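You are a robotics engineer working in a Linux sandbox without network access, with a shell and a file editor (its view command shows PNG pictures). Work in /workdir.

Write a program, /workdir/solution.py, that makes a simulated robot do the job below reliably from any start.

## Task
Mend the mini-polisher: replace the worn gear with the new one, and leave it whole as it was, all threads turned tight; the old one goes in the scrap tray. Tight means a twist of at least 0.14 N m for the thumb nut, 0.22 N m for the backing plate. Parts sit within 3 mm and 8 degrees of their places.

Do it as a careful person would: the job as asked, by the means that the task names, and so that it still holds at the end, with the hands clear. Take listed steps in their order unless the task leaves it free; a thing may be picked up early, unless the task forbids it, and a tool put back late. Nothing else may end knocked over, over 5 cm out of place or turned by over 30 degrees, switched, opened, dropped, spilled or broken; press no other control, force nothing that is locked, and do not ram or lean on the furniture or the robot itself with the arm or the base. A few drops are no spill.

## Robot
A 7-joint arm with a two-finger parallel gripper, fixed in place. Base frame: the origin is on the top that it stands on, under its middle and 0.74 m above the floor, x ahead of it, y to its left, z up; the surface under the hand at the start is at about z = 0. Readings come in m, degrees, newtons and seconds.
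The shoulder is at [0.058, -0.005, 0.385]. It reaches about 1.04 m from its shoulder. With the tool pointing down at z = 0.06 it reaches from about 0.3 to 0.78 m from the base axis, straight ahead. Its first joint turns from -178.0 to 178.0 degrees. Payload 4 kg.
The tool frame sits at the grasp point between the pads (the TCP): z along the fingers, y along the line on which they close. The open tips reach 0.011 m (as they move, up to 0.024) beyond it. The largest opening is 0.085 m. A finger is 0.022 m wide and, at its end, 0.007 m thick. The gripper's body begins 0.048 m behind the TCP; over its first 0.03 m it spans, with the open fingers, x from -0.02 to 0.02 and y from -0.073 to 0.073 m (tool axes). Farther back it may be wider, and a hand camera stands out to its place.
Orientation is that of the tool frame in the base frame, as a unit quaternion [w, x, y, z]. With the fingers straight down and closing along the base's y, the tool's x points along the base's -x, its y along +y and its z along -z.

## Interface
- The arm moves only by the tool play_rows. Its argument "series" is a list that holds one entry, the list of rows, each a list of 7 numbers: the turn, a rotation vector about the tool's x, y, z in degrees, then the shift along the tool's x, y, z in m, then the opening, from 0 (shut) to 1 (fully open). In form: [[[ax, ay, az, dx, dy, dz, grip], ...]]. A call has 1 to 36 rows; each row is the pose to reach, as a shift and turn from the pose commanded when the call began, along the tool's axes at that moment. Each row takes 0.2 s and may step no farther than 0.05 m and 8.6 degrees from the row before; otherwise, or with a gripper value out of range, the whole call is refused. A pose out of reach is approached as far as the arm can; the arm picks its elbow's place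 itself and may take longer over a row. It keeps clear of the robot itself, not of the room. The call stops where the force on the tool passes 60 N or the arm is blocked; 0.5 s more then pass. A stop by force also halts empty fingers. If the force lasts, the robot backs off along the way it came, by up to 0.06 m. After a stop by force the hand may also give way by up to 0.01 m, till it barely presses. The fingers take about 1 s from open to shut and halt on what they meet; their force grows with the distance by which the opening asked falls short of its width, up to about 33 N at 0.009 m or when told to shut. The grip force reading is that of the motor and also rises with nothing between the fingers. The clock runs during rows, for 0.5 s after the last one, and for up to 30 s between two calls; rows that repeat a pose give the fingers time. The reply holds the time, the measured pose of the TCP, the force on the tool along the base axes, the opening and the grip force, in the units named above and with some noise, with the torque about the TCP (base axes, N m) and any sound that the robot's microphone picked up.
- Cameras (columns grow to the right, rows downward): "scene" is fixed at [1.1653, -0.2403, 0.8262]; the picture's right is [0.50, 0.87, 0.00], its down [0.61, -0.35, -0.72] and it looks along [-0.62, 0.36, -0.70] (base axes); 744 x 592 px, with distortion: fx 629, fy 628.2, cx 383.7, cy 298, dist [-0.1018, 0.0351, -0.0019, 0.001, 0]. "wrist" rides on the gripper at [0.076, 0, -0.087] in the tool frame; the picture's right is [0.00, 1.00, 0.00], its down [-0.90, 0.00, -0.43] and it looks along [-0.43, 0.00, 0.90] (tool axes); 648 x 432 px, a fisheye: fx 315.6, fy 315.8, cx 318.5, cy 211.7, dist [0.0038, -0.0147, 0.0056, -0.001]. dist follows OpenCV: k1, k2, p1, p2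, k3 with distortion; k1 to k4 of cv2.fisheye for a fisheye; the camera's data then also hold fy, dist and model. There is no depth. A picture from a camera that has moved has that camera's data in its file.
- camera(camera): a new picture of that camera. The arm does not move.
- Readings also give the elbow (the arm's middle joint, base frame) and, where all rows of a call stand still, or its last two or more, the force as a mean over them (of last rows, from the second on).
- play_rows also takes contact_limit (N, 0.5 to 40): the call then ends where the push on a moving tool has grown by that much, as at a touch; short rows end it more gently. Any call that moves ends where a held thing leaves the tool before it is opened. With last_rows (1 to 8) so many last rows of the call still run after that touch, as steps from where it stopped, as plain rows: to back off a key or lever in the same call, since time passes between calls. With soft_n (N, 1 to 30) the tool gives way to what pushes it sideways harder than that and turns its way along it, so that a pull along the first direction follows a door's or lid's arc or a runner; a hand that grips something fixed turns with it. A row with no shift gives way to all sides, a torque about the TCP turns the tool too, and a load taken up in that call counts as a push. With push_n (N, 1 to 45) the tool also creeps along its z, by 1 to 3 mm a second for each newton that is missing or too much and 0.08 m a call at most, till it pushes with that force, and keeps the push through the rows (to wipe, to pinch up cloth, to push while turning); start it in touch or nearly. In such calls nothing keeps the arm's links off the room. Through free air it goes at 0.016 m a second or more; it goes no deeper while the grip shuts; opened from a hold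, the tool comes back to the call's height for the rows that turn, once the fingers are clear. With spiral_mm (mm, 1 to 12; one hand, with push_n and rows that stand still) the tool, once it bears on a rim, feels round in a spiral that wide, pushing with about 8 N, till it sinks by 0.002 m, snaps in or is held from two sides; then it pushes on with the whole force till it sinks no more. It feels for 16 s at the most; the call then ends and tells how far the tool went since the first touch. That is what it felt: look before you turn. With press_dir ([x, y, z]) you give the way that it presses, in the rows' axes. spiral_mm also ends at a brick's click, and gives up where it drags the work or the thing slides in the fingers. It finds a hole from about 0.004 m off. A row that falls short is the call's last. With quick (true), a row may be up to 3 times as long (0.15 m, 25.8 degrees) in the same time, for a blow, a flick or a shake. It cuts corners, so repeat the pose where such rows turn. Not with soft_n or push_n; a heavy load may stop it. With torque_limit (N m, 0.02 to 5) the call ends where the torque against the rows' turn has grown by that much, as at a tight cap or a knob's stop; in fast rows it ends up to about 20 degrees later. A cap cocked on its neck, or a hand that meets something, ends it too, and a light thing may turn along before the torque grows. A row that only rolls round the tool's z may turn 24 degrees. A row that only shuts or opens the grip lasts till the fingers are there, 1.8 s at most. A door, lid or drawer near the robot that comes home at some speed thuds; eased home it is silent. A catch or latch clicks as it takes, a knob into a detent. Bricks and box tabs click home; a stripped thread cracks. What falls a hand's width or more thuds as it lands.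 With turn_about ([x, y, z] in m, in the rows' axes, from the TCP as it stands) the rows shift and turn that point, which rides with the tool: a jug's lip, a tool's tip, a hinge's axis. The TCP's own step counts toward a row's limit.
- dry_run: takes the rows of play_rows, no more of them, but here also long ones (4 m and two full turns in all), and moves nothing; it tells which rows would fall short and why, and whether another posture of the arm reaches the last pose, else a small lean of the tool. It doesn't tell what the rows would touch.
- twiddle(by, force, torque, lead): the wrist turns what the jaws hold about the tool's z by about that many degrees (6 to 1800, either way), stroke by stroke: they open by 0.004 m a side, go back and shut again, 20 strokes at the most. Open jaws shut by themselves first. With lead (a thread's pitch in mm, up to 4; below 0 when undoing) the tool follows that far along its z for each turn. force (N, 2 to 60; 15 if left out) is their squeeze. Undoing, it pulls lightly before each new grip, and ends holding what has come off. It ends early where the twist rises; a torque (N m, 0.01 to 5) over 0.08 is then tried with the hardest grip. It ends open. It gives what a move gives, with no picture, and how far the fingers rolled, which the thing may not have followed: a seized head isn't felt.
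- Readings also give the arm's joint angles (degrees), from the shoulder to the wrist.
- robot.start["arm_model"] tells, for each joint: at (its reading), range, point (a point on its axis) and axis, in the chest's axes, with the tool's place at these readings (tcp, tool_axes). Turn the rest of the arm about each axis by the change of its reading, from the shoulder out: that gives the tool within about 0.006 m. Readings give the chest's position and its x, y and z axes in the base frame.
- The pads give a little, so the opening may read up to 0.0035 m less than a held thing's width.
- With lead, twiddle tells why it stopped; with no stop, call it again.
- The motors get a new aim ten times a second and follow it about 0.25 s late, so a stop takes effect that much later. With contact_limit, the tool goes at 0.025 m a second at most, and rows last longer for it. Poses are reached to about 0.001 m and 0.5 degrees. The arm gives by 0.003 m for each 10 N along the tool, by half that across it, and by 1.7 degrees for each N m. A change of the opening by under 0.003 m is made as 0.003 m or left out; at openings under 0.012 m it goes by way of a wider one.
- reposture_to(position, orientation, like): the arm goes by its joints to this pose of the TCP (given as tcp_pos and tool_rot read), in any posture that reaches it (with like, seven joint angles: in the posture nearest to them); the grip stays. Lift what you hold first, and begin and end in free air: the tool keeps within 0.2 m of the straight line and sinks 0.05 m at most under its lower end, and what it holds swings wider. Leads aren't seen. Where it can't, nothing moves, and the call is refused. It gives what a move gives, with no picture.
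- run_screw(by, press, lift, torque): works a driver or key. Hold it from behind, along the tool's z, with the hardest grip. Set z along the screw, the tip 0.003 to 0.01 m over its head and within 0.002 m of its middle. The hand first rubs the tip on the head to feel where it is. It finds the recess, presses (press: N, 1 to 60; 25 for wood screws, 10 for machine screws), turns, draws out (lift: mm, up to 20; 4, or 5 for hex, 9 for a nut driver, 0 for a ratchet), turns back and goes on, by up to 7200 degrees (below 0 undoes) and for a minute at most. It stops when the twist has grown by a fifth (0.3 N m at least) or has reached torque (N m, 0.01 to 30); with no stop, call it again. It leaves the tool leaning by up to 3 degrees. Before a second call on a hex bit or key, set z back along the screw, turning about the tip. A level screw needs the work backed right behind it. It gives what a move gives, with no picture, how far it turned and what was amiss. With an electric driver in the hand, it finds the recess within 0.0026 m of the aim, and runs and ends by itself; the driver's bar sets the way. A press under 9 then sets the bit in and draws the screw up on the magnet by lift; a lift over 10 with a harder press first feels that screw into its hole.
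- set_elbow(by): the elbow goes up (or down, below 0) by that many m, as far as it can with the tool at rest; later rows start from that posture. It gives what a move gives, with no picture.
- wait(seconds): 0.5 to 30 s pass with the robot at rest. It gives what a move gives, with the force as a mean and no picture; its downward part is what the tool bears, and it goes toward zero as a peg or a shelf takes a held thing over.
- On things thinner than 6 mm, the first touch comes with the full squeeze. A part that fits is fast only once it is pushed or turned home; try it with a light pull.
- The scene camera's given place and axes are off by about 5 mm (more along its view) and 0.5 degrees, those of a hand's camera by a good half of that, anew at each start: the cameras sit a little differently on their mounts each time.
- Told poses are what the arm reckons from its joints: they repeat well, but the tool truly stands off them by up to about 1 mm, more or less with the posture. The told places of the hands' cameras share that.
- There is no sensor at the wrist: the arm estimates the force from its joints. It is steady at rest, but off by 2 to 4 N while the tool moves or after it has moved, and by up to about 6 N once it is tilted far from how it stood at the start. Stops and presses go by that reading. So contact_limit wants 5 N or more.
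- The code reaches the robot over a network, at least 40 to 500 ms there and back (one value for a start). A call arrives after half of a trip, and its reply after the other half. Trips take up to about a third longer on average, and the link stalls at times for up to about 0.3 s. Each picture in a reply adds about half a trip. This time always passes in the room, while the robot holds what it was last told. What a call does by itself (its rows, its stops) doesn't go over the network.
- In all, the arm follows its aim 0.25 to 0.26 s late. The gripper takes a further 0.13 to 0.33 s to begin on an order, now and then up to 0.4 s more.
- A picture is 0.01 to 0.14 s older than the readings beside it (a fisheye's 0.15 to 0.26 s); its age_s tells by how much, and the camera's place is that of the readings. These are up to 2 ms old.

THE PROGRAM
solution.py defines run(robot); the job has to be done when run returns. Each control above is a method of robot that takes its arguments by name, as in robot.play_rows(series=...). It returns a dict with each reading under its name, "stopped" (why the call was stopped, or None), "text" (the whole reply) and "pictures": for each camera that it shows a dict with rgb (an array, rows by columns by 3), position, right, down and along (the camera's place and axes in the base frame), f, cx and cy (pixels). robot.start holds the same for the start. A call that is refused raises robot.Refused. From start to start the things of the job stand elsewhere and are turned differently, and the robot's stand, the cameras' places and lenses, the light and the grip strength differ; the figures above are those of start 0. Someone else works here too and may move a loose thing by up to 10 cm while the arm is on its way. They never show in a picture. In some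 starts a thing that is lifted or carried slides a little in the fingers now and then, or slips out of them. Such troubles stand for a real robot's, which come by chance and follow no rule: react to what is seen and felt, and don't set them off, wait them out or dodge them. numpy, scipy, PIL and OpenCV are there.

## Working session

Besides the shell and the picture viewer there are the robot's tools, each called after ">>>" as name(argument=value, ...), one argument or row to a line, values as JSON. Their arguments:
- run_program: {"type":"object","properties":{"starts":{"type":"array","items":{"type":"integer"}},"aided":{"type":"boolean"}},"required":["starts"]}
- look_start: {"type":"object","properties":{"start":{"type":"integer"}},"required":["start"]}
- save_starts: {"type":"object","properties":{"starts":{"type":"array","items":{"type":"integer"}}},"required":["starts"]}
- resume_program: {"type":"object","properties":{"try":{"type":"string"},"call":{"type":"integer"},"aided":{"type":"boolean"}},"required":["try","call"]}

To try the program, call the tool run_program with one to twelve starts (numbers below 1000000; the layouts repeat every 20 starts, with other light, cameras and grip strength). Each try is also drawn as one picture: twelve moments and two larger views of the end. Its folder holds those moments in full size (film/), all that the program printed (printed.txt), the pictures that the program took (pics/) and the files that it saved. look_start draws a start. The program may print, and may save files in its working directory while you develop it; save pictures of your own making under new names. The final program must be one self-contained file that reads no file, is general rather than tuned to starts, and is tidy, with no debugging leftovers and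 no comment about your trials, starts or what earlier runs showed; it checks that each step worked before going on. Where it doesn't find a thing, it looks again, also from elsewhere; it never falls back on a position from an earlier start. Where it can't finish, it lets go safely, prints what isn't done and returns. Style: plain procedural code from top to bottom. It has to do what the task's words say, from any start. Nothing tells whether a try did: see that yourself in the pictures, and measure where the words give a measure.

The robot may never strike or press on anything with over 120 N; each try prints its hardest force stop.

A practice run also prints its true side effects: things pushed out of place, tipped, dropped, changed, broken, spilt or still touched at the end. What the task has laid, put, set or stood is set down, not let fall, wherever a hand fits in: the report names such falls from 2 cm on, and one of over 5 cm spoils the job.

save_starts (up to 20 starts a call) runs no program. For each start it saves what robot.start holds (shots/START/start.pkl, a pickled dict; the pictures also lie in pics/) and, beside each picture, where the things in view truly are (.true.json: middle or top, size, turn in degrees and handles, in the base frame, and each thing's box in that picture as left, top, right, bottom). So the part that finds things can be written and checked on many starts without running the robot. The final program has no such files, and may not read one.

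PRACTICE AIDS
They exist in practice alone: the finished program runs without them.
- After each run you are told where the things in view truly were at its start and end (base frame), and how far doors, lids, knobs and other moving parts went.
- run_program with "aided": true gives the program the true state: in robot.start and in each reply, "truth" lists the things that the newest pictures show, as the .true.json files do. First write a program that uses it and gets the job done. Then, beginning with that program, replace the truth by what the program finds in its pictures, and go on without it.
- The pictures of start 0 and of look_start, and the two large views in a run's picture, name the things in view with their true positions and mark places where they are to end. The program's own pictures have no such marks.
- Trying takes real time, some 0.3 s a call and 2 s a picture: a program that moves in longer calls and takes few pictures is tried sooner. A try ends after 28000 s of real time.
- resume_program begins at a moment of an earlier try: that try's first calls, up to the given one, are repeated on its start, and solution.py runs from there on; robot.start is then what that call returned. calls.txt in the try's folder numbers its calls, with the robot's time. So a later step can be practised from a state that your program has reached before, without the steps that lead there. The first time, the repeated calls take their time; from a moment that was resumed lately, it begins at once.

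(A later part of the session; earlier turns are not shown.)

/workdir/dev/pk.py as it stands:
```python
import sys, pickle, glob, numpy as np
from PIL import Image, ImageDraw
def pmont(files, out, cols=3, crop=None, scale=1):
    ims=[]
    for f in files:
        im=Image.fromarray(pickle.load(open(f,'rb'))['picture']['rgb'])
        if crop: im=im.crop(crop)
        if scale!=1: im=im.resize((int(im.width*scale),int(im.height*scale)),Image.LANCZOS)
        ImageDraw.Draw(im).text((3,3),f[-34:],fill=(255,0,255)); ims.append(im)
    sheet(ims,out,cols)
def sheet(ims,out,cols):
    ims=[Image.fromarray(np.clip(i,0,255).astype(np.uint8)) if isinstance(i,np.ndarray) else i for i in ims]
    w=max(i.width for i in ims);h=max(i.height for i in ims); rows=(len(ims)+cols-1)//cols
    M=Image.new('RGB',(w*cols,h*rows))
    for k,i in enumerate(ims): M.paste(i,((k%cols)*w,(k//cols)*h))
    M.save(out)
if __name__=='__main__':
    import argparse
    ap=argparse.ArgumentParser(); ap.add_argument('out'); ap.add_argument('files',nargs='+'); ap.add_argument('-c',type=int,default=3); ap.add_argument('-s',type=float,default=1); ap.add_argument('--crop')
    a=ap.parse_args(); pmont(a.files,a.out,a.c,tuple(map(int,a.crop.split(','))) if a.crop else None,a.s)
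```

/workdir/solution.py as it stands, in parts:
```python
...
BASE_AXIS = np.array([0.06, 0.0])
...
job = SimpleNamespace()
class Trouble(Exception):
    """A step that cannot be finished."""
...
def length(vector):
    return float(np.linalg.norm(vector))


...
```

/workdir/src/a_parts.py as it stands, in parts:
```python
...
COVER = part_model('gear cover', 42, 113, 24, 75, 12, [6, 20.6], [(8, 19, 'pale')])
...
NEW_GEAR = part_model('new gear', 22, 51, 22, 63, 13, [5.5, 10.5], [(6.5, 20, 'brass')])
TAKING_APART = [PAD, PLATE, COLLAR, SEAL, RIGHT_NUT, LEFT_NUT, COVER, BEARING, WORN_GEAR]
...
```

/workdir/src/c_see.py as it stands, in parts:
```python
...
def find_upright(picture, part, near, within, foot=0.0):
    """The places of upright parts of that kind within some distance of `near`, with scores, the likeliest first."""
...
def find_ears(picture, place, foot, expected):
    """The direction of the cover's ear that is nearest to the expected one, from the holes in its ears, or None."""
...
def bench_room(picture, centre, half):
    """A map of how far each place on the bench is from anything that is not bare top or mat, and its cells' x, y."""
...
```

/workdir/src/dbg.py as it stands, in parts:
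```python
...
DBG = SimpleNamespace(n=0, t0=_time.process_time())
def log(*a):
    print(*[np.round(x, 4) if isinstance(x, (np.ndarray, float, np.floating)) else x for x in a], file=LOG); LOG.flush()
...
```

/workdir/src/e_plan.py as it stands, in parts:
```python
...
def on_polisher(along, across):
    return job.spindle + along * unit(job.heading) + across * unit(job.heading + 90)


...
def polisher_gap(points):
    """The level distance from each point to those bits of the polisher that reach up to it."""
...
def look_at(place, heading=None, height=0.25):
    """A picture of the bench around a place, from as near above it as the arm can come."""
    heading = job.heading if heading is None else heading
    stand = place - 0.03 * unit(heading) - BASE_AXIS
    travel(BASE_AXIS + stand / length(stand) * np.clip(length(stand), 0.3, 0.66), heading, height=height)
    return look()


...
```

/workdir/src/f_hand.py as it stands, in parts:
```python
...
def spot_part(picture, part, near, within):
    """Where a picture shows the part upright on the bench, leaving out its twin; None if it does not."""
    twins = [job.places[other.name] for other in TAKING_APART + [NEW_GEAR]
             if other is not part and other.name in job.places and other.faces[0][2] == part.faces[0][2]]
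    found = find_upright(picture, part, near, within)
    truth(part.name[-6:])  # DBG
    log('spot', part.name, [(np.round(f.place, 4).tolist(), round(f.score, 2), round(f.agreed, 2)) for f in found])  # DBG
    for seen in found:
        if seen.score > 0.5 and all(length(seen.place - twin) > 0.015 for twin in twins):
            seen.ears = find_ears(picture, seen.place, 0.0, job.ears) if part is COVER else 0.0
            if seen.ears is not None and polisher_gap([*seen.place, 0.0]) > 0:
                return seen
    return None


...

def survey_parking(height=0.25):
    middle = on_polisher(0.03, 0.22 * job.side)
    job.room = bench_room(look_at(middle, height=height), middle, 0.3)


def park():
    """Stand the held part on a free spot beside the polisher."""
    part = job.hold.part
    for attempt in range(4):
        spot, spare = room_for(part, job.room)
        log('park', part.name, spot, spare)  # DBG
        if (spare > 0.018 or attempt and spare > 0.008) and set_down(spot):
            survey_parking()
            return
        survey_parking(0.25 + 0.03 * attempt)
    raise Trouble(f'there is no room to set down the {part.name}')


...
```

```bash
cd /workdir && cat src/g_work.py src/h_run.py src/dbg.py dev/build.py dev/lib.py
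```

```text
# ---------------------------------------------------------------- work on the polisher

def working_heading(part, post, undoing):
    if part.pitch:
        return outward(post) + (-STROKE if undoing else STROKE) / 2
    return job.heading + 90 * job.side if part is COVER else job.heading


def feel_on_post(part):
    """Touch the part from above with a fingertip either side of its post; gives the height of its foot, or None."""
    post, post_top = post_of(part)
    opening = 14 * MM
    seated = part.seat + part.height + tip_reach(opening)
    travel(post, arm.heading if part.pitch else job.heading, opening=opening)
    move([*post, seated + post_top - part.seat + 5 * MM], hold=2)
    excess = descend(seated, beyond=5 * MM, step=4 * MM)
    log('feel', part.name, excess * 1000)  # DBG
    return part.seat + excess if excess > -3.5 * MM else None


def holds_on_thread(post):
    """Pull lightly on the gripped part; tells whether its thread holds it, and if so slackens the pull again."""
    start, commanded = tcp()[2], arm.place.copy()
    shove(post, 6 * MM)
    if tcp()[2] - start > 4.3 * MM:
        return False
    move(commanded, free=False)
    return True


def unscrew(part, foot):
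    """Undo a threaded part stroke by stroke until it comes away in the hand."""
    post, _ = post_of(part)
    for _ in range(18):
        jaws(0)
        if not between_fingers(part):
            raise Slipped
        rise = np.clip(part.seat + part.thread + 0.5 * MM - foot, 0, part.pitch * STROKE / 360)
        roll(-STROKE, -rise)
        foot += rise
        if foot > part.seat + part.thread - 0.3 * MM and not holds_on_thread(post):
            return
        jaws(part.width + 8 * MM)
        roll(arm.heading - outward(post) + STROKE / 2)
    raise Trouble(f'the {part.name} does not come off its thread')


def take_off(part, foot):
    """Lift the part whose foot is at that height off its spindle or stud."""
    post, post_top = post_of(part)
    grasp = part.grasp + tip_reach(part.squeeze or part.width)
    travel(post, working_heading(part, post, True), opening=part.width + (14 if part.squeeze else 10) * MM)
    move([*post, foot + part.height - part.grasp + grasp + 6 * MM])
    if descend(foot + grasp, beyond=0, step=4 * MM) > 3 * MM:
        raise Slipped
    if part.pitch:
        unscrew(part, foot)
        foot = tcp()[2] - grasp
    else:
        jaws(part.squeeze)
    if not between_fingers(part):
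        jaws(part.width + 10 * MM)
        raise Slipped
    take_hold(part, np.array([*post, foot]))
    if part.push_fit:
        while tcp()[2] - grasp < post_top + 2 * MM and arm.place[2] < post_top + grasp + 0.03:
            shove(post, 5 * MM)
    move([*post, max(post_top + grasp + 0.014, arm.place[2])], step=0.01)


def remove(part):
    """Take a part off the polisher and put it by; if it gets away, find it and take it again."""
    job.places[part.name] = post_of(part)[0]
    for attempt in range(8):
        try:
            foot = feel_on_post(part) if attempt else part.seat
            if foot is None:
                pick_up(part)
            else:
                take_off(part, foot)
            job.stack_top = max(SPINDLE_TOP, part.seat)
            scrap() if part is WORN_GEAR else park()
            return
        except Slipped:
            log('SLIPPED', part.name)  # DBG
            job.places[part.name] = tcp()[:2]
            jaws(part.width + 10 * MM)
    raise Trouble(f'the {part.name} keeps slipping from the fingers')


def bring_over(part):
    """Carry the part just picked up to above its post; tells whether it still sits in the hand as it was gripped."""
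    post, post_top = post_of(part)
    if job.hold.lean:
        return False
    gripped = None if part.squeeze else see_in_hand()
    heading = working_heading(part, post, False)
    if part is COVER:
        heading += arm.heading - job.ears
    travel(tcp_for([*post, 0], heading), heading)
    move(tcp_for([*post, post_top + 6 * MM], arm.heading))
    if part.squeeze:
        return True
    now = see_in_hand()
    return gripped is not None and now is not None and length(now - gripped) < 0.7 * MM


def lower_onto_post(part):
    """Lower the held part over its post, feeling around for it if need be; tells whether it went on."""
    post, post_top = post_of(part)
    rest = post_top - 1.7 * MM if part.push_fit else part.seat + part.thread
    heading, start = arm.heading, post_top + 3 * MM
    nudges = [np.zeros(2)] + [size * unit(angle) for size, count in ((1.1 * MM, 6), (2.2 * MM, 8))
                              for angle in heading + np.arange(count) * 360 / count]
    for index, nudge in enumerate(nudges):
        turn = (0, 1.5, -1.5)[index % 3] if part is COVER else 0
        move(tcp_for([*(post + nudge), start], heading + turn), heading + turn, free=False)
        excess = descend(tcp_for([*post, rest], heading)[2], step=(2 if rest > post_top - 0.015 else 3) * MM)
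        log('lowered', part.name, index, excess * 1000)  # DBG
        if excess < (1.4 if part.push_fit else 2.5) * MM or part.squeeze:
            return True
        start = rest + excess + 2.5 * MM
        move(arm.place + [0, 0, 2.5 * MM], free=False)
    return False


def start_push_fit(part):
    """Push the held part a short way down the spindle, no harder than the fingers can hold it."""
    axis, start = tcp()[:2], tcp()[2]
    for _ in range(8):
        shove(axis, -3 * MM)
        if start - tcp()[2] > 8 * MM or lift_force() > 19:
            break
    move([*axis, tcp()[2]], free=False)
    return True


def start_thread(part):
    """Turn the held part on its post under light pressure until the thread has it."""
    post, _ = post_of(part)
    move(arm.place - [0, 0, 1 * MM], free=False)
    for stroke in range(3):
        if stroke:
            move([*arm.place[:2], tcp()[2] + 1.5 * MM], free=False)
            roll(-STROKE)
            move(arm.place - [0, 0, 3.5 * MM], free=False)
        roll(STROKE, part.pitch * STROKE / 360)
        move([*arm.place[:2], tcp()[2]], free=False)
        if holds_on_thread(post):
            return True
        descend(arm.place[2] - 6 * MM)
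    return False


def twisted_tight(part):
    """Let the wrist try the twist that the part is to have; tells whether the part stood up to it."""
    arm.reply = arm.robot.twiddle(by=60, force=30, torque=part.twist, lead=part.pitch / MM)
    show(arm.reply)  # DBG
    arm.opening = arm.reply['grip_width']
    arm.heading = outward(arm.place) + arm.reply['joint angles'][6]
    resync()
    return 'rose' in (arm.reply['stopped'] or '')


def screw_home(part):
    """Run a started part down its thread and tighten it."""
    post, _ = post_of(part)
    lowest = part.seat + part.grasp + tip_reach(part.width)
    turned = STROKE
    for _ in range(16):
        move([*post, arm.place[2]], opening=part.width + 8 * MM, hold=3, free=False)
        roll(arm.heading - outward(post) - STROKE / 2)
        jaws(0)
        start = arm.heading
        sink = np.clip(arm.place[2] - lowest, 0, part.pitch * STROKE / 360)
        free_run = roll(STROKE, sink, torque_limit=part.twist * (0.9 if part.stud else 0.7))
        turned += start - arm.heading
        log('turned', turned)  # DBG
        if not free_run or turned > 360 * part.thread / part.pitch + STROKE:
            jaws(part.width + 8 * MM)
            if twisted_tight(part):
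                return True
    return False


def press_home(part):
    """With the fingertips resting on a push-fit part, press it down until it is seated."""
    post, _ = post_of(part)
    seated = part.seat + part.height + tip_reach(arm.opening)
    for _ in range(24):
        shove(post, -5 * MM)
        if lift_force() > (25 if tcp()[2] < seated + 1.2 * MM else 48):
            break
    move([*post, tcp()[2]], free=False)
    return part.seat + tcp()[2] - seated


def put_on(part):
    """Get the held part onto its post and let go of it there; tells whether that worked."""
    if not (bring_over(part) and lower_onto_post(part)):
        return False
    if part.push_fit and not start_push_fit(part) or part.pitch and not start_thread(part):
        return False
    job.places.pop(part.name)
    job.hold = None
    if part.pitch and not screw_home(part):
        raise Trouble(f'the {part.name} does not come tight')
    jaws(part.width + (14 if part.squeeze else 10) * MM)
    return True


def sits_centred(part):
    """Tells whether a picture from straight above shows the part on the spindle's axis."""
    travel(job.spindle - 0.076 * unit(job.heading), job.heading, height=0.22)
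    found = find_upright(look(), part, job.spindle, 0.02, part.seat)
    truth(part.name)  # DBG
    log('centred', [(np.round((f.place - job.spindle) * 1000, 2).tolist(), round(f.score, 2), round(f.agreed, 2)) for f in found])  # DBG
    return bool(found) and length(found[0].place - job.spindle) < 2 * MM


def install(part):
    """Fetch a part, fit it and check that it is home; if it is not, take it off and start over."""
    on_post = False
    for _ in range(10):
        try:
            fitted = False
            if not on_post:
                pick_up(part)
                fitted = put_on(part)
                if not fitted:
                    log('NOT ON', part.name)  # DBG
                    park()
                    continue
            job.stack_top = max(SPINDLE_TOP, part.seat + part.height)
            foot, on_post = feel_on_post(part), False
            if foot is None:
                continue
            if part.push_fit:
                foot = press_home(part)
            log('foot', part.name, (foot - part.seat) * 1000)  # DBG
            if foot < part.seat + 2 * MM and (fitted or not part.pitch) and (part is not PAD or sits_centred(part)):
                job.places.pop(part.name, None)
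                return
            take_off(part, foot)
            park()
        except Slipped:
            log('SLIPPED', part.name)  # DBG
            job.places[part.name] = tcp()[:2]
            on_post = length(tcp()[:2] - post_of(part)[0]) < 0.04
            jaws(part.width + 10 * MM)
    raise Trouble(f'the {part.name} cannot be fitted')


# ---------------------------------------------------------------- the job

def locate_polisher():
    """Find the polisher roughly, looking from other places too if need be."""
    pictures = list(arm.robot.start['pictures'].values())
    for direction in (0, 50, -50, 100, -100, None):
        for picture in pictures:
            rough = spot_polisher(picture)
            if rough:
                travel(rough[0], rough[1], height=0.33)
                close = spot_polisher(look())
                if close:
                    return close
        if direction is not None:
            for step in np.linspace(outward(arm.place), direction, 4)[1:]:
                move([*(BASE_AXIS + 0.45 * unit(step)), 0.42], step)
            pictures = [look(), look('scene')]
    raise Trouble('the polisher is nowhere to be seen')


def survey():
    """Measure the polisher and the camera's mount, and find the free side of the bench, the new gear and the tray."""
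    for attempt in range(3):
        job.spindle, job.heading = locate_polisher()
        pictures = []
        for turn in (0, 90, 180, -90):
            heading = outward(job.spindle) + np.clip(wrap(job.heading + turn - outward(job.spindle)), -155, 155)
            travel(job.spindle, heading, height=0.205 + 0.02 * attempt)
            pictures.append(look())
        wide = [look_at(on_polisher(0.05, 0.17 * side), height=0.31) for side in (1, -1)]
        fitted = fit_polisher(pictures + wide, job.spindle, job.heading)
        if fitted:
            break
    else:
        raise Trouble('the thumb nuts cannot be made out')
    job.spindle, job.heading = fitted
    rooms = {side: bench_room(picture, on_polisher(0.03, 0.22 * side), 0.3) for side, picture in zip((1, -1), wide)}
    job.side = max(rooms, key=lambda side: np.sum(rooms[side][0][50:-50, 50:-50] > 0.04))
    job.room, job.ears = rooms[job.side], job.heading + 90 * job.side
    log('side', job.side, [np.sum(r[0][50:-50, 50:-50] > 0.04) for r in rooms.values()])  # DBG
    gears = [seen for picture in wide + pictures for seen in [spot_part(picture, NEW_GEAR, job.spindle, 0.36)] if seen]
    if gears:
        job.places[NEW_GEAR.name] = max(gears, key=lambda seen: seen.score).place
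    search(NEW_GEAR)
    job.tray = find_tray(look('scene'))
    for along, across in ((0.35, 0), (0.2, 0.2), (0.2, -0.2), (-0.15, 0)):
        if job.tray is None:
            job.tray = find_tray(look_at(on_polisher(along, across), height=0.35))
    truth('tray'); log('tray', job.tray)  # DBG
    if job.tray is None:
        raise Trouble('the scrap tray is nowhere to be seen')


def withdraw():
    """Set down whatever is still in the hand, and raise the open hand clear."""
    try:
        if job.hold:
            park()
    except (Trouble, Slipped):
        if job.hold:
            descend(0.02, step=4 * MM)
            let_go(job.hold.part)
    if arm.opening < 0.01:
        jaws(arm.reply['grip_width'] + 10 * MM)
    move([*arm.place[:2], max(arm.place[2], 0.28)])


def run(robot):
    job.mount, job.hold, job.places, job.stack_top = np.zeros(6), None, {}, PAD.seat + PAD.height
    steps = [('find the polisher, the new gear and the scrap tray', survey, ())]
    steps += [(f'take off the {part.name}', remove, (part,)) for part in TAKING_APART]
    steps += [(f'fit the {part.name}', install, (part,)) for part in PUTTING_TOGETHER]
    wake(robot)
    for index, (_, step, arguments) in enumerate(steps):
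        try:
            log('=====', steps[index][0]); DBG.part = arguments[0].name if arguments else None  # DBG
            step(*arguments)
        except (Trouble, robot.Refused) as trouble:
            print(f'Stopped: {trouble}. Not done:', '; '.join(words for words, _, _ in steps[index:]))
            break
    else:
        print('The new gear is in, the polisher is whole and tight, and the worn gear is in the scrap tray.')
    withdraw()
    look('scene'); truth('')  # DBG
import pickle, time as _time
from PIL import Image
LOG = open('log.txt', 'a')
DBG = SimpleNamespace(n=0, t0=_time.process_time())
def log(*a):
    print(*[np.round(x, 4) if isinstance(x, (np.ndarray, float, np.floating)) else x for x in a], file=LOG); LOG.flush()
def show(r):
    import sys
    f = sys._getframe(2); names = []
    while f and len(names) < 3 and f.f_code.co_name != 'run':
        names.append(f.f_code.co_name); f = f.f_back
    DBG.n += 1
    R = axes_of(r['tool_rot'])
    log('#%d' % DBG.n, '<'.join(names), 't', r['clock'], 'p', r['tcp_pos'], 'a %.1f' % math.degrees(math.atan2(R[0,1], -R[1,1])), 'F', r.get('mean force', r['force']), 'Tz', r['wrist_torque'][2], 'w', r['grip_width'], 'gf', r['grip_force'], 'J', [round(r['joint angles'][i]) for i in (0, 2, 6)], (r['stopped'] or '')[:110])
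    extra=[l for l in r['text'].split('\n') if not l.startswith(('clock','tcp_pos','tool_rot','force:','wrist_torque','grip_width','grip_force','joint angles','elbow','chest','joints allow','mean force','stopped in row'))]
    if extra: log('    |', ' / '.join(extra)[:400])
def keep(r, cam):
    import sys
    DBG.n += 1
    name = '%04d_%s' % (DBG.n, sys._getframe(2).f_code.co_name)
    pickle.dump(dict(picture=r['pictures'][cam], truth=r.get('truth'), mount=job.mount.copy(), reply={k: v for k, v in arm.reply.items() if k not in ('pictures', 'truth')}, part=getattr(DBG, 'part', None), job={k: v for k, v in vars(job).items() if k in ('spindle', 'heading')}), open(name + '.pkl', 'wb'))
    DBG.truth = r.get('truth') or []
    log('#%d' % DBG.n, 'PIC', name, cam)
def truth(name):
    for t in getattr(DBG, 'truth', []):
        if name in t['name']: log('   T', t['name'], t.get('centre', t.get('top')), 'yaw', t['yaw'], 'tilt', t.get('tilt'), t.get('foot_top_z'))


import sys, glob, re
final = len(sys.argv) > 1 and sys.argv[1] == 'final'
names = sorted(glob.glob('/workdir/src/[a-z]_*.py'))
text = ''
for n in names:
    text += open(n).read()
    if n.endswith('a_parts.py') and not final: text += open('/workdir/src/dbg.py').read()
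if final:
    text = ''.join(l for l in text.splitlines(True) if not l.rstrip().endswith('# DBG'))
    text = text.replace('except robot.Refused as refusal:', 'except robot.Refused:')
for extra in sys.argv[1:]:
    if extra.endswith('.py'): text += '\n\n' + open(extra).read()
compile(text, 'solution.py', 'exec')
open('/workdir/solution.py', 'w').write(text)
print(len(text.splitlines()), 'lines')
import sys, pickle, time, glob; sys.path.insert(0,'/workdir/dev')
exec(''.join(open(n).read() for n in sorted(glob.glob('/workdir/src/[a-z]_*.py'))))
np.set_printoptions(precision=4,suppress=True,linewidth=170)
def log(*a): print(*[np.round(x, 4) if isinstance(x, (np.ndarray, float, np.floating)) else x for x in a])
def truth(*a): pass
job.mount=np.zeros(6); job.places={}; job.hold=None
from pk import sheet
def L(f): return pickle.load(open(f,'rb'))
def use(f):
    d=L(f); job.mount=d['mount']; vars(job).update(d['job']); return d
```

View /workdir/start0/pics/000_scene.png

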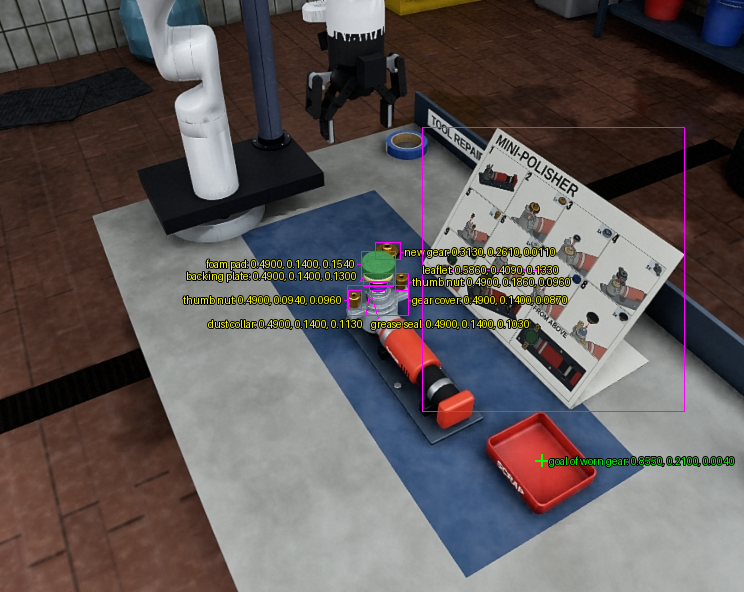

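```bash
cd /workdir && ls runs runs/019_start0 dev; cat dev/t3.py; cat dev/lay.py; cat dev/pk.py; head -c 3000 truth_list.txt
```

```text
dev:
base.py
build.py
c1.py
cal0.npy
cal19.pkl
e1.py
e2.py
e3.py
e4.py
lay.py
lib.py
m1.py
mont.py
pk.py
t.py
t1.py
t2.py
t3.py
v0.py

runs:
002_start0
003_start0
004_start0
005_start0
006_start0
007_start0
008_start0
009_start0
010_start0
011_start0
012_start0
013_start0
014_start0
015_start0
016_start0
017_start0
018_start0
019_start0
019_start1
019_start11
019_start13
019_start14
019_start16
019_start17
019_start3
019_start5
019_start6
019_start7
019_start8

runs/019_start0:
0003_run.pkl
0005_run.pkl
0007_run.pkl
0009_run.pkl
0011_run.pkl
0014_run.pkl
0016_run.pkl
0018_run.pkl
0019_run.pkl
calls.txt
film
film.png
log.txt
pics
printed.txt
solution.py
exec(open('dev/lib.py').read())
from lay import things
cal=pickle.load(open('dev/cal19.pkl','rb')); ims=[]
for i in (0,1,3,5,6,7,8,11,13,14,16,17):
    fs=sorted(glob.glob(f'runs/019_start{i}/*.pkl')); job.mount,(job.spindle,job.heading)=cal[i]; T=things(i)
    p=L(fs[-2])['picture']; m=on_polisher(0.03,-0.22)
    room=bench_room(p,m,0.3); v,pl=plan_view(p,m,0,0.3,0.002)
    o=v.copy(); o[room[0]==0]=o[room[0]==0]*0.5+[127,0,127]
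    job.places={'new gear':np.array(T['new gear']['centre'][:2])}; sp=[]
    for part in TAKING_APART[:-1]:
        s,spare=room_for(part,room); job.places[part.name]=s; sp.append(round(spare*1000))
        cv2.circle(o,tuple(int(x) for x in (s-pl[0,0])/0.002),int(part.span/0.004),(255,0,0),1)
    tr=T['scrap tray']; tr=np.array(tr.get('top',tr.get('centre'))[:2])
    print(i,sp,[None if t is None else np.round((t-tr)*1000) for t in [find_tray(L(f)['picture']) for f in fs]])
    ims.append(o[::-1])
sheet(ims,'/tmp/free.png',6)
job.mount=np.load('dev/cal0.npy')[:6]; job.spindle=np.array([.4898,.1409]); job.heading=0
for f in ('018_start0/t0','018_start0/t1','010_start0/tray'): print(find_tray(L(f'runs/{f}.pkl')['pictures']['wrist']))
for f in ('010_start0/park','010_start0/empty0','014_start0/b0'):
    p=L(f'runs/{f}.pkl')['pictures']['wrist']; print(f)
    for part in TAKING_APART+[NEW_GEAR]:
        r=find_upright(p,part,np.array([0.47,0.0]),0.33); print('  ',part.name,[(np.round(x.place,4).tolist(),round(x.score,2),round(x.agreed,2)) for x in r], find_ears(p,r[0].place,0,-90) if part is COVER and r else '')
import json, pickle, numpy as np, math
def things(i):
    T={}
    for cam in ('scene','wrist'):
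        d=json.load(open(f'shots/{i}/pics/000_{cam}.true.json'))
        d=d if isinstance(d,list) else d.get('things',d)
        for t in d: T.setdefault(t['name'],t)
    return T
if __name__=='__main__':
  for i in range(20):
    T=things(i); s=pickle.load(open(f'shots/{i}/start.pkl','rb'))
    c=np.array(T['foam pad']['centre'][:2]); h=T['foam pad']['yaw']; a=math.radians(h); R=np.array([[math.cos(a),math.sin(a)],[-math.sin(a),math.cos(a)]])
    f=lambda p:np.round(R@(np.array(p[:2])-c),3)
    L=T.get('leaflet',dict(centre=[9,9],yaw=0,size=0)); g=T.get('new gear')
    tr=T['scrap tray']; trp=tr.get('top',tr.get('centre'))
    print(i,'c',c,'h',h,'J1',f([0.06,0]),'gear',f(g['centre']) if g else None,'r %.2f'%np.hypot(g['centre'][0]-.06,g['centre'][1]) if g else '','leaf',f(L['centre']),L['yaw']-h,L['size'],'tray',f(trp),'r %.2f'%np.hypot(trp[0]-.06,trp[1]), np.round(s['joint angles']), np.round(s['tcp_pos'],2))
import sys, pickle, glob, numpy as np
from PIL import Image, ImageDraw
def pmont(files, out, cols=3, crop=None, scale=1):
    ims=[]
    for f in files:
        im=Image.fromarray(pickle.load(open(f,'rb'))['picture']['rgb'])
        if crop: im=im.crop(crop)
        if scale!=1: im=im.resize((int(im.width*scale),int(im.height*scale)),Image.LANCZOS)
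        ImageDraw.Draw(im).text((3,3),f[-34:],fill=(255,0,255)); ims.append(im)
    sheet(ims,out,cols)
def sheet(ims,out,cols):
    ims=[Image.fromarray(np.clip(i,0,255).astype(np.uint8)) if isinstance(i,np.ndarray) else i for i in ims]
    w=max(i.width for i in ims);h=max(i.height for i in ims); rows=(len(ims)+cols-1)//cols
    M=Image.new('RGB',(w*cols,h*rows))
    for k,i in enumerate(ims): M.paste(i,((k%cols)*w,(k//cols)*h))
    M.save(out)
if __name__=='__main__':
    import argparse
    ap=argparse.ArgumentParser(); ap.add_argument('out'); ap.add_argument('files',nargs='+'); ap.add_argument('-c',type=int,default=3); ap.add_argument('-s',type=float,default=1); ap.add_argument('--crop')
    a=ap.parse_args(); pmont(a.files,a.out,a.c,tuple(map(int,a.crop.split(','))) if a.crop else None,a.s)
== 0 [0.4392, 0.1353, 0.3834] [0.0, -0.001, 1.0, 0.001] [-22.4, 25.0, -61.0, 92.7, 22.4, 75.6, 138.2] [ 1.1653 -0.2403  0.8262] [-0.0, -0.0, 0.3849]
    ('new gear', (0.313, 0.261, 0.011)) [0.051, 0.051, 0.022] 82.0 [0.0, 0.022] ['sb', 'wb']
    ('gear cover', (0.49, 0.14, 0.087)) [0.058, 0.113, 0.024] 0.0 [0.075, 0.099] ['sb', 'wb']
    ('grease seal', (0.49, 0.14, 0.103)) [0.027, 0.027, 0.008] 0.0 [0.099, 0.107] ['sb', 'w']
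    ('dust collar', (0.49, 0.14, 0.113)) [0.032, 0.032, 0.012] 0.0 [0.107, 0.119] ['sb', 'w']
    ('foam pad', (0.49, 0.14, 0.154)) [0.056, 0.056, 0.022] 0.0 [0.143, 0.165] ['sb', 'wb']
    ('thumb nut', (0.49, 0.094, 0.096)) [0.022, 0.022, 0.026] 0.0 [0.083, 0.109] ['sb', 'wb']
    ('thumb nut', (0.49, 0.186, 0.096)) [0.022, 0.022, 0.026] 0.0 [0.083, 0.109] ['sb', 'wb']
    ('backing plate', (0.49, 0.14, 0.13)) [0.05, 0.05, 0.023] 0.0 [0.119, 0.142] ['sb', 'w']
    ('scrap tray', (0.855, 0.21, 0.004)) [0.124, 0.104] 0.0 None ['s', 'w']
    ('leaflet', (0.586, 0.409, 0.133)) [0.42, 0.193, 0.265] 2.0 [0.0, 0.265] ['sb', 'wb']
== 1 [0.5227, 0.167, 0.4017] [0.0, 0.0, 1.0, 0.0] [-4.6, 31.6, -43.1, 72.9, 21.1, 83.3, 143.5] [1.0635 0.0583 0.8706] [-0.0, 0.0002, 0.3848]
    ('new gear', (0.584, 0.441, 0.011)) [0.051, 0.051, 0.022] -116.0 [0.0, 0.022] ['sb', 'wb']
    ('gear cover', (0.39, 0.24, 0.087)) [0.058, 0.113, 0.024] 0.0 [0.075, 0.099] ['sb', 'wb']
    ('grease seal', (0.39, 0.24, 0.103)) [0.027, 0.027, 0.008] 0.0 [0.099, 0.107] ['sb', 'w']
    ('dust collar', (0.39, 0.24, 0.113)) [0.032, 0.032, 0.012] 0.0 [0.107, 0.119] ['sb', 'w']
    ('foam pad', (0.39, 0.24, 0.154)) [0.056, 0.056, 0.022] 0.0 [0.143, 0.165] ['sb', 'wb']
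    ('thumb nut', (0.39, 0.194, 0.096)) [0.022, 0.022, 0.026] 0.0 [0.083, 0.109] ['sb', 'wb']
    ('thumb nut', (0.39, 0.286, 0.096)) [0.022, 0.022, 0.026] 0.0 [0.083, 0.109] ['sb', 'wb']
    ('backing plate', (0.39, 0.24, 0.13)) [0.05, 0.05, 0.023] 0.0 [0.119, 0.142] ['sb', 'w']
    ('scrap tray', (0.755, 0.31, 0.004)) [0.124, 0.104] 0.0 None ['s', 'w']
== 2 [0.4569, 0.2946, 0.4001] [0.0, -0.001, 1.0, 0.0] [29.8, 26.5, -10.9, 73.6, 4.9, 80.3, 139.6] [ 1.5135 -0.1198  0.8325] [0.0002, -0.0, 0.385]
    ('new gear', (0.361, 0.396, 0.011)) [0.051, 0.051, 0.022] -33.0 [0.0, 0.022] ['sb', 'wb']
    ('gear cover', (0.39, 0.29, 0.087)) [0.058, 0.113, 0.024] 0.0 [0.075, 0.099] ['sb', 'wb']
    ('grease seal', (0.39, 0.29, 0.103)) [0.027, 0.027, 0.008] 0.0 [0.099, 0.107] ['sb', 'w']
    ('dust collar', (0.39, 0.29, 0.113)) [0.032, 0.032, 0.012] 0.0 [0.107, 0.119] ['sb', 'w']
    ('foam pad', (0.39, 0.29, 0.154)) [0.056, 0.056, 0.022] 0.0 [0.143, 0.165] ['sb', 'wb']
    ('thumb nut', (0.39, 0.244, 0.096)) [0.022, 0.022, 0.026] 0.0 [0.083, 0.109] ['sb', 'wb']
    ('thumb nut', (0.39, 0.336, 0.096)) [0.022, 0.022, 0.026] 0.0 [0.083, 0.109] ['sb', 'wb']
    ('backing plate', (0.39, 0.29, 0.13)) [0.05, 0.05, 0.023] 0.0 [0.119, 0.142] ['sb', 'w']
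    ('scrap tray', (0.755, 0.36, 0.004)) [0.124, 0.104] 0.0 None ['s', 'w']
```

```bash
cd /workdir && python3 dev/lay.py | cut -c1-150; cat runs/019_start0/log.txt | cut -c1-170 | head -40
```

```text
0 c [0.49 0.14] h 0.0 J1 [-0.43 -0.14] gear [-0.177  0.121] r 0.36 leaf [0.096 0.269] 2.0 [0.42, 0.193, 0.265] tray [0.365 0.07 ] r 0.82 [-22.  25. -6
1 c [0.39 0.24] h 0.0 J1 [-0.33 -0.24] gear [0.194 0.201] r 0.68 leaf [8.61 8.76] 0.0 0 tray [0.365 0.07 ] r 0.76 [ -5.  32. -43.  73.  21.  83. 144.]
2 c [0.39 0.29] h 0.0 J1 [-0.33 -0.29] gear [-0.029  0.106] r 0.50 leaf [-0.016  0.271] 4.0 [0.42, 0.193, 0.265] tray [0.365 0.07 ] r 0.78 [ 30.  26. 
3 c [0.49 0.19] h 0.0 J1 [-0.43 -0.19] gear [-0.181 -0.218] r 0.25 leaf [-0.003  0.295] 3.0 [0.42, 0.193, 0.265] tray [0.365 0.07 ] r 0.84 [ 60.  16. 
4 c [0.49 0.09] h 0.0 J1 [-0.43 -0.09] gear [-0.101 -0.109] r 0.33 leaf [0.003 0.261] 0.0 [0.42, 0.193, 0.265] tray [0.365 0.07 ] r 0.81 [-20.  28. -5
5 c [ 0.19 -0.49] h -90.0 J1 [-0.49 -0.13] gear [-0.227 -0.114] r 0.26 leaf [-0.075  0.264] -6.0 [0.42, 0.193, 0.265] tray [0.365 0.07 ] r 0.88 [ -16.
6 c [ 0.14 -0.44] h -90.0 J1 [-0.44 -0.08] gear [-0.196 -0.002] r 0.26 leaf [0.029 0.247] -3.0 [0.42, 0.193, 0.265] tray [0.365 0.07 ] r 0.82 [ -56.  
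7 c [0.39 0.19] h 0.0 J1 [-0.33 -0.19] gear [ 0.008 -0.129] r 0.34 leaf [0.054 0.247] 20.0 [0.42, 0.193, 0.265] tray [0.365 0.07 ] r 0.74 [ 15.  15. -
8 c [0.34 0.29] h 0.0 J1 [-0.28 -0.29] gear [-0.027  0.157] r 0.51 leaf [8.66 8.71] 0.0 0 tray [0.365 0.07 ] r 0.74 [-13.  34. -55.  73.  27.  86. 142
9 c [0.39 0.19] h 0.0 J1 [-0.33 -0.19] gear [-0.214  0.064] r 0.28 leaf [0.106 0.332] -7.0 [0.42, 0.193, 0.265] tray [0.365 0.07 ] r 0.74 [ 65.  20.  
10 c [0.44 0.19] h 0.0 J1 [-0.38 -0.19] gear [-0.218  0.013] r 0.26 leaf [8.56 8.81] 0.0 0 tray [0.365 0.07 ] r 0.79 [-30.  25. -65.  88.  22.  82. 14
11 c [0.44 0.29] h 0.0 J1 [-0.38 -0.29] gear [-0.2   -0.056] r 0.30 leaf [8.56 8.71] 0.0 0 tray [0.365 0.07 ] r 0.83 [118. -43.  76.  98.  41.  94. 13
12 c [0.39 0.29] h 0.0 J1 [-0.33 -0.29] gear [-0.224 -0.076] r 0.24 leaf [0.005 0.294] 10.0 [0.42, 0.193, 0.265] tray [0.365 0.07 ] r 0.78 [ 65.  17. 
13 c [0.39 0.29] h 0.0 J1 [-0.33 -0.29] gear [-0.119  0.033] r 0.39 leaf [-0.116  0.258] -10.0 [0.42, 0.193, 0.265] tray [0.365 0.07 ] r 0.78 [ 74.  1
14 c [ 0.445 -0.035] h -45.0 J1 [-0.297 -0.247] gear [-0.189 -0.004] r 0.27 leaf [-0.035  0.227] 16.0 [0.42, 0.193, 0.265] tray [0.366 0.07 ] r 0.73 [
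15 c [0.49 0.29] h 0.0 J1 [-0.43 -0.29] gear [-0.262  0.048] r 0.38 leaf [8.51 8.71] 0.0 0 tray [0.365 0.07 ] r 0.87 [  1.  26. -38.  72.  16.  87. 14
16 c [0.44 0.09] h 0.0 J1 [-0.38 -0.09] gear [-0.243  0.111] r 0.24 leaf [8.56 8.91] 0.0 0 tray [0.365 0.07 ] r 0.76 [ -17.   27.   25.   82.  -12.   
17 c [ 0.41  -0.212] h -45.0 J1 [-0.397 -0.098] gear [-0.053 -0.149] r 0.35 leaf [-0.44  12.588] 45.0 0 tray [0.366 0.07 ] r 0.78 [ -73.   20.    4.  
18 c [0.49 0.24] h 0.0 J1 [-0.43 -0.24] gear [-0.105  0.01 ] r 0.41 leaf [-0.114  0.293] 3.0 [0.42, 0.193, 0.265] tray [0.365 0.07 ] r 0.85 [ 51.  19.
19 c [0.39 0.24] h 0.0 J1 [-0.33 -0.24] gear [-0.106  0.084] r 0.39 leaf [-0.109  0.313] 9.0 [0.42, 0.193, 0.265] tray [0.365 0.07 ] r 0.76 [ 57.  16.
#1 move t 1.3 p [0.5011, 0.132, 0.383] a 166.4 F [-0.3, 0.1, 0.5] Tz -0.2 w 0.0853 gf 0.0 J [-16, -54, 128] 
#2 move t 2.8 p [0.5008, 0.1313, 0.2996] a 166.6 F [0.7, 0.6, 0.9] Tz -0.06 w 0.0853 gf 0.1 J [-15, -50, 124] 
#3 PIC 0003_run wrist
#4 move t 5.1 p [0.4923, 0.1404, 0.195] a 166.6 F [-0.4, -0.4, 0.3] Tz -0.22 w 0.0853 gf 0.0 J [-10, -44, 116] 
#5 PIC 0005_run wrist
#6 roll t 7.7 p [0.4926, 0.1413, 0.1951] a 90.0 F [0.4, -0.1, -0.8] Tz -0.07 w 0.0853 gf 0.0 J [26, 11, 80] 
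#7 PIC 0007_run wrist
#8 roll t 10.8 p [0.4916, 0.1408, 0.1951] a 0.0 F [-0.6, 0.4, 0.1] Tz -0.1 w 0.0853 gf 0.0 J [51, 52, 19] 
#9 PIC 0009_run wrist
#10 roll t 13.8 p [0.4926, 0.1413, 0.1955] a -89.8 F [0.0, -0.4, -0.5] Tz -0.05 w 0.0853 gf 0.0 J [61, 78, -56] 
#11 PIC 0011_run wrist
#12 roll t 16.5 p [0.4923, 0.1402, 0.1955] a 0.3 F [0.1, 1.1, -0.4] Tz -0.09 w 0.0853 gf 0.0 J [26, 12, -9] 
#13 move t 17.9 p [0.4159, 0.141, 0.195] a 0.0 F [0.5, 0.1, -0.6] Tz -0.16 w 0.0853 gf 0.0 J [31, 12, -12] 
#14 PIC 0014_run wrist
#15 move t 20.5 p [0.416, 0.1403, 0.3306] a 0.0 F [-0.3, 0.2, -0.7] Tz -0.3 w 0.0853 gf 0.0 J [33, 14, -17] 
#16 PIC 0016_run wrist
#17 move t 23.4 p [0.4726, -0.0293, 0.2497] a 0.0 F [-0.7, -0.6, -0.4] Tz -0.09 w 0.0853 gf 0.0 J [8, 17, 14] 
#18 PIC 0018_run wrist
#19 PIC 0019_run scene
wall 1798948344.5031
```

```bash
cd /workdir && python3 dev/t3.py | cut -c1-200 | head -14
```

```text
0 [32, 33, 32, 32, 32, 33, 23, 33] [None, None, None, None, None, None, None, None, array([  7., -14.])]
1 [32, 33, 32, 29, 33, 34, -10, 8] [array([-19.,  -6.]), None, array([-22.,   0.]), None, None, None, None, None, array([17.,  2.])]
3 [32, 33, 31, 32, 32, 33, 20, 32] [array([-22.,   0.]), None, array([-25.,   5.]), None, None, None, None, None, array([-1., -6.])]
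5 [32, 33, 32, 32, 32, 32, 32, 32] [None, None, None, None, None, None, None, None, array([-6., -9.])]
6 [32, 33, 31, 32, 32, 33, 20, 33] [None, None, None, None, None, None, None, None, array([ 2., -4.])]
7 [32, 32, 32, 32, 32, 31, -24, 8] [array([-18.,  -4.]), None, None, None, None, None, None, None, array([6., 0.])]
8 [32, 32, 33, 19, 21, 18, -19, 9] [None, None, array([-21.,   3.]), None, None, None, None, None, array([3., 6.])]
11 [32, 32, 32, 32, 26, 32, 3, 32] [None, None, None, None, array([-21.,  -0.]), None, None, None, array([-6., -8.])]
13 [32, 32, 33, 32, 29, 33, -10, 15] [None, None, array([-21.,   5.]), None, None, None, None, None, array([ 1., -1.])]
14 [32, 32, 32, 20, 19, 24, -32, 14] [None, None, array([-15.,  20.]), None, None, None, None, None, array([-6.,  2.])]
16 [32, 31, 33, 33, 32, 32, 20, 32] [None, None, None, None, array([-21.,   2.]), None, None, None, None]
17 [32, 33, 33, 32, 32, 32, 1, 32] [None, None, None, None, array([-13.,  18.]), None, None, None, array([  5., -20.])]
[0.8468 0.2129]
None
```

View /tmp/free.png

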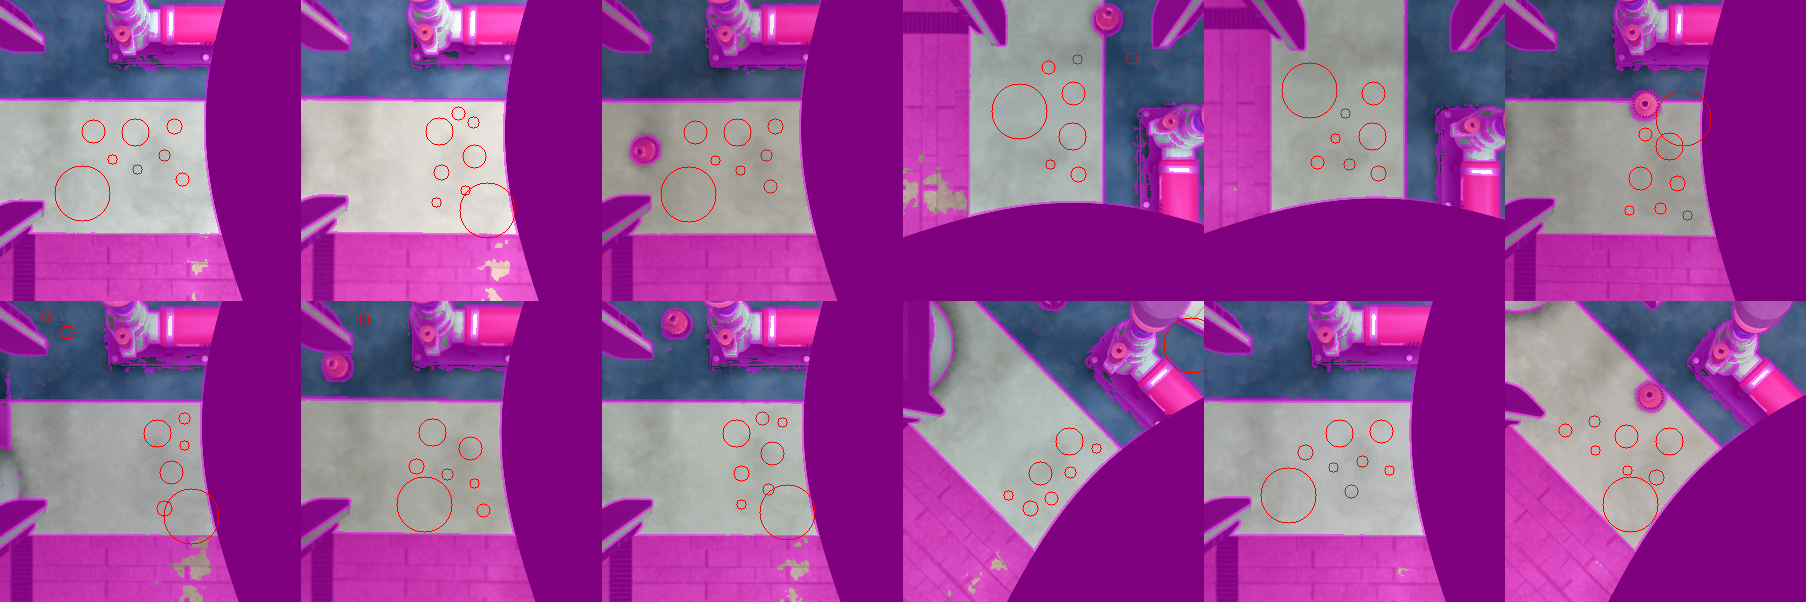

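```bash
cd /workdir && python3 - <<'E'
import re
def sub(f,a,b):
    s=open(f).read(); assert s.count(a)==1,(f,a,s.count(a)); open(f,'w').write(s.replace(a,b))
sub('src/f_hand.py','''    middle = on_polisher(0.03, 0.22 * job.side)
    job.room = bench_room(look_at(middle, height=height), middle, 0.3)
''','''    """Map the free room beside the polisher, where the arm reaches well."""
    middle = min((on_polisher(along, 0.23 * job.side) for along in np.arange(-0.1, 0.35, 0.01)),
                 key=lambda place: abs(length(place - BASE_AXIS) - 0.55))
    job.room = bench_room(look_at(middle, height=height), middle, 0.3)
''')
sub('src/f_hand.py','def survey_parking(height=0.25):','def survey_parking(height=0.27):')
sub('src/f_hand.py','survey_parking(0.25 + 0.03 * attempt)','survey_parking(0.27 + 0.04 * attempt)')
sub('src/f_hand.py','''    """Where a picture shows the part upright on the bench, leaving out its twin; None if it does not."""
    twins = [job.places[other.name] for other in TAKING_APART + [NEW_GEAR]
             if other is not part and other.name in job.places and other.faces[0][2] == part.faces[0][2]]
''','''    """Where a picture shows the part upright on the bench, and not its twin or a look-alike; None if it does not."""
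    others = [other for other in TAKING_APART + [NEW_GEAR] if other is not part]
    twins = [job.places[other.name] for other in others if other.faces == part.faces and other.name in job.places]
''')
sub('src/f_hand.py','''        if seen.score > 0.5 and all(length(seen.place - twin) > 0.015 for twin in twins):
            seen.ears = find_ears(picture, seen.place, 0.0, job.ears) if part is COVER else 0.0
            if seen.ears is not None and polisher_gap([*seen.place, 0.0]) > 0:
                return seen
''','''        if seen.score < 0.45 or any(length(seen.place - twin) < 0.015 for twin in twins):
            continue
        rivals = [rival.score + rival.agreed for other in others if other.faces != part.faces
                  for rival in find_upright(picture, other, seen.place, 0.01)]
        log('rivals', np.array(rivals))  # DBG
        seen.ears = find_ears(picture, seen.place, 0.0, job.ears) if part is COVER else 0.0
        if seen.score + seen.agreed > max([0.9] + rivals) and seen.ears is not None:
            return seen
''')
sub('src/h_run.py','''    rooms = {side: bench_room(picture, on_polisher(0.03, 0.22 * side), 0.3) for side, picture in zip((1, -1), wide)}
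    job.side = max(rooms, key=lambda side: np.sum(rooms[side][0][50:-50, 50:-50] > 0.04))
    job.room, job.ears = rooms[job.side], job.heading + 90 * job.side
    log('side', job.side, [np.sum(r[0][50:-50, 50:-50] > 0.04) for r in rooms.values()])  # DBG
''','''    room = {side: np.sum(bench_room(picture, on_polisher(0.03, 0.22 * side), 0.2)[0] > 0.04)
            for side, picture in zip((1, -1), wide)}
    job.side = max(room, key=room.get)
    job.ears = job.heading + 90 * job.side
    log('side', job.side, room)  # DBG
''')
sub('src/h_run.py','''        raise Trouble('the scrap tray is nowhere to be seen')
''','''        raise Trouble('the scrap tray is nowhere to be seen')
    survey_parking()
''')
E
python3 dev/build.py
```

```text
1150 lines
```

>>> run_program(
  starts=[0,8],
  aided=true,
)

```text
start 0: the program ran to its end; ended at 1126 s after 562 calls; force stops 0; side effects: none; picture: runs/020_start0/film.png
truly, at the start (base frame, m): new gear middle [0.313, 0.261, 0.011], turned 82.0 degrees; gear cover middle [0.49, 0.14, 0.087], turned 0.0 degrees; grease seal middle [0.49, 0.14, 0.103], turned 0.0 degrees; dust collar middle [0.49, 0.14, 0.113], turned 0.0 degrees; foam pad middle [0.49, 0.14, 0.154], turned 0.0 degrees; thumb nut middle [0.49, 0.094, 0.096], turned 0.0 degrees; thumb nut middle [0.49, 0.186, 0.096], turned 0.0 degrees; backing plate middle [0.49, 0.14, 0.13], turned 0.0 degrees; scrap tray top [0.855, 0.21, 0.004], turned 0.0 degrees; leaflet middle [0.586, 0.409, 0.133], turned 2.0 degrees
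truly, at the end (base frame, m): new gear middle [0.461, -0.198, 0.011], turned 172.0 degrees; ball bearing middle [0.472, -0.134, 0.005], turned 0.0 degrees; gear cover middle [0.64, -0.144, 0.012], turned 0.0 degrees; grease seal middle [0.648, -0.028, 0.004], turned 0.0 degrees; dust collar middle [0.399, -0.041, 0.006], turned 0.0 degrees; foam pad middle [0.489, -0.042, 0.011], turned 0.0 degrees; thumb nut middle [0.539, -0.106, 0.013], turned -153.0 degrees; thumb nut middle [0.421, -0.102, 0.013], turned -157.0 degrees; backing plate middle [0.577, -0.04, 0.012], turned 90.0 degrees; worn gear middle [0.836, 0.208, 0.015], turned 15.0 degrees; scrap tray top [0.855, 0.21, 0.004], turned 0.0 degrees
Stopped: the new gear cannot be fitted. Not done: fit the new gear; fit the ball bearing; fit the gear cover; fit the left thumb nut; fit the right thumb nut; fit the grease seal; fit the dust collar; fit the backing plate; fit the foam pad

start 8: the program ran to its end; ended at 1018 s after 546 calls; force stops 0; side effects: none; picture: runs/020_start8/film.png
truly, at the start (base frame, m): new gear middle [0.313, 0.447, 0.011], turned 143.0 degrees; gear cover middle [0.34, 0.29, 0.087], turned 0.0 degrees; grease seal middle [0.34, 0.29, 0.103], turned 0.0 degrees; dust collar middle [0.34, 0.29, 0.113], turned 0.0 degrees; foam pad middle [0.34, 0.29, 0.154], turned 0.0 degrees; thumb nut middle [0.34, 0.244, 0.096], turned 0.0 degrees; thumb nut middle [0.34, 0.336, 0.096], turned 0.0 degrees; backing plate middle [0.34, 0.29, 0.13], turned 0.0 degrees; scrap tray top [0.705, 0.36, 0.004], turned 0.0 degrees
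truly, at the end (base frame, m): new gear middle [0.677, -0.031, 0.011], turned 67.0 degrees; ball bearing middle [0.528, 0.0, 0.005], turned 0.0 degrees; gear cover middle [0.638, 0.078, 0.012], turned 0.0 degrees; grease seal middle [0.544, 0.123, 0.004], turned 0.0 degrees; dust collar middle [0.41, 0.033, 0.006], turned 0.0 degrees; foam pad middle [0.385, 0.107, 0.011], turned 0.0 degrees; thumb nut middle [0.474, 0.027, 0.013], turned -168.0 degrees; thumb nut middle [0.534, 0.064, 0.013], turned -161.0 degrees; backing plate middle [0.474, 0.11, 0.012], turned 75.0 degrees; worn gear middle [0.69, 0.356, 0.015], turned 29.0 degrees; scrap tray top [0.705, 0.36, 0.004], turned 0.0 degrees; scrap tray middle [0.705, 0.36, 0.015], turned 0.0 degrees
Stopped: the new gear cannot be fitted. Not done: fit the new gear; fit the ball bearing; fit the gear cover; fit the left thumb nut; fit the right thumb nut; fit the grease seal; fit the dust collar; fit the backing plate; fit the foam pad
```

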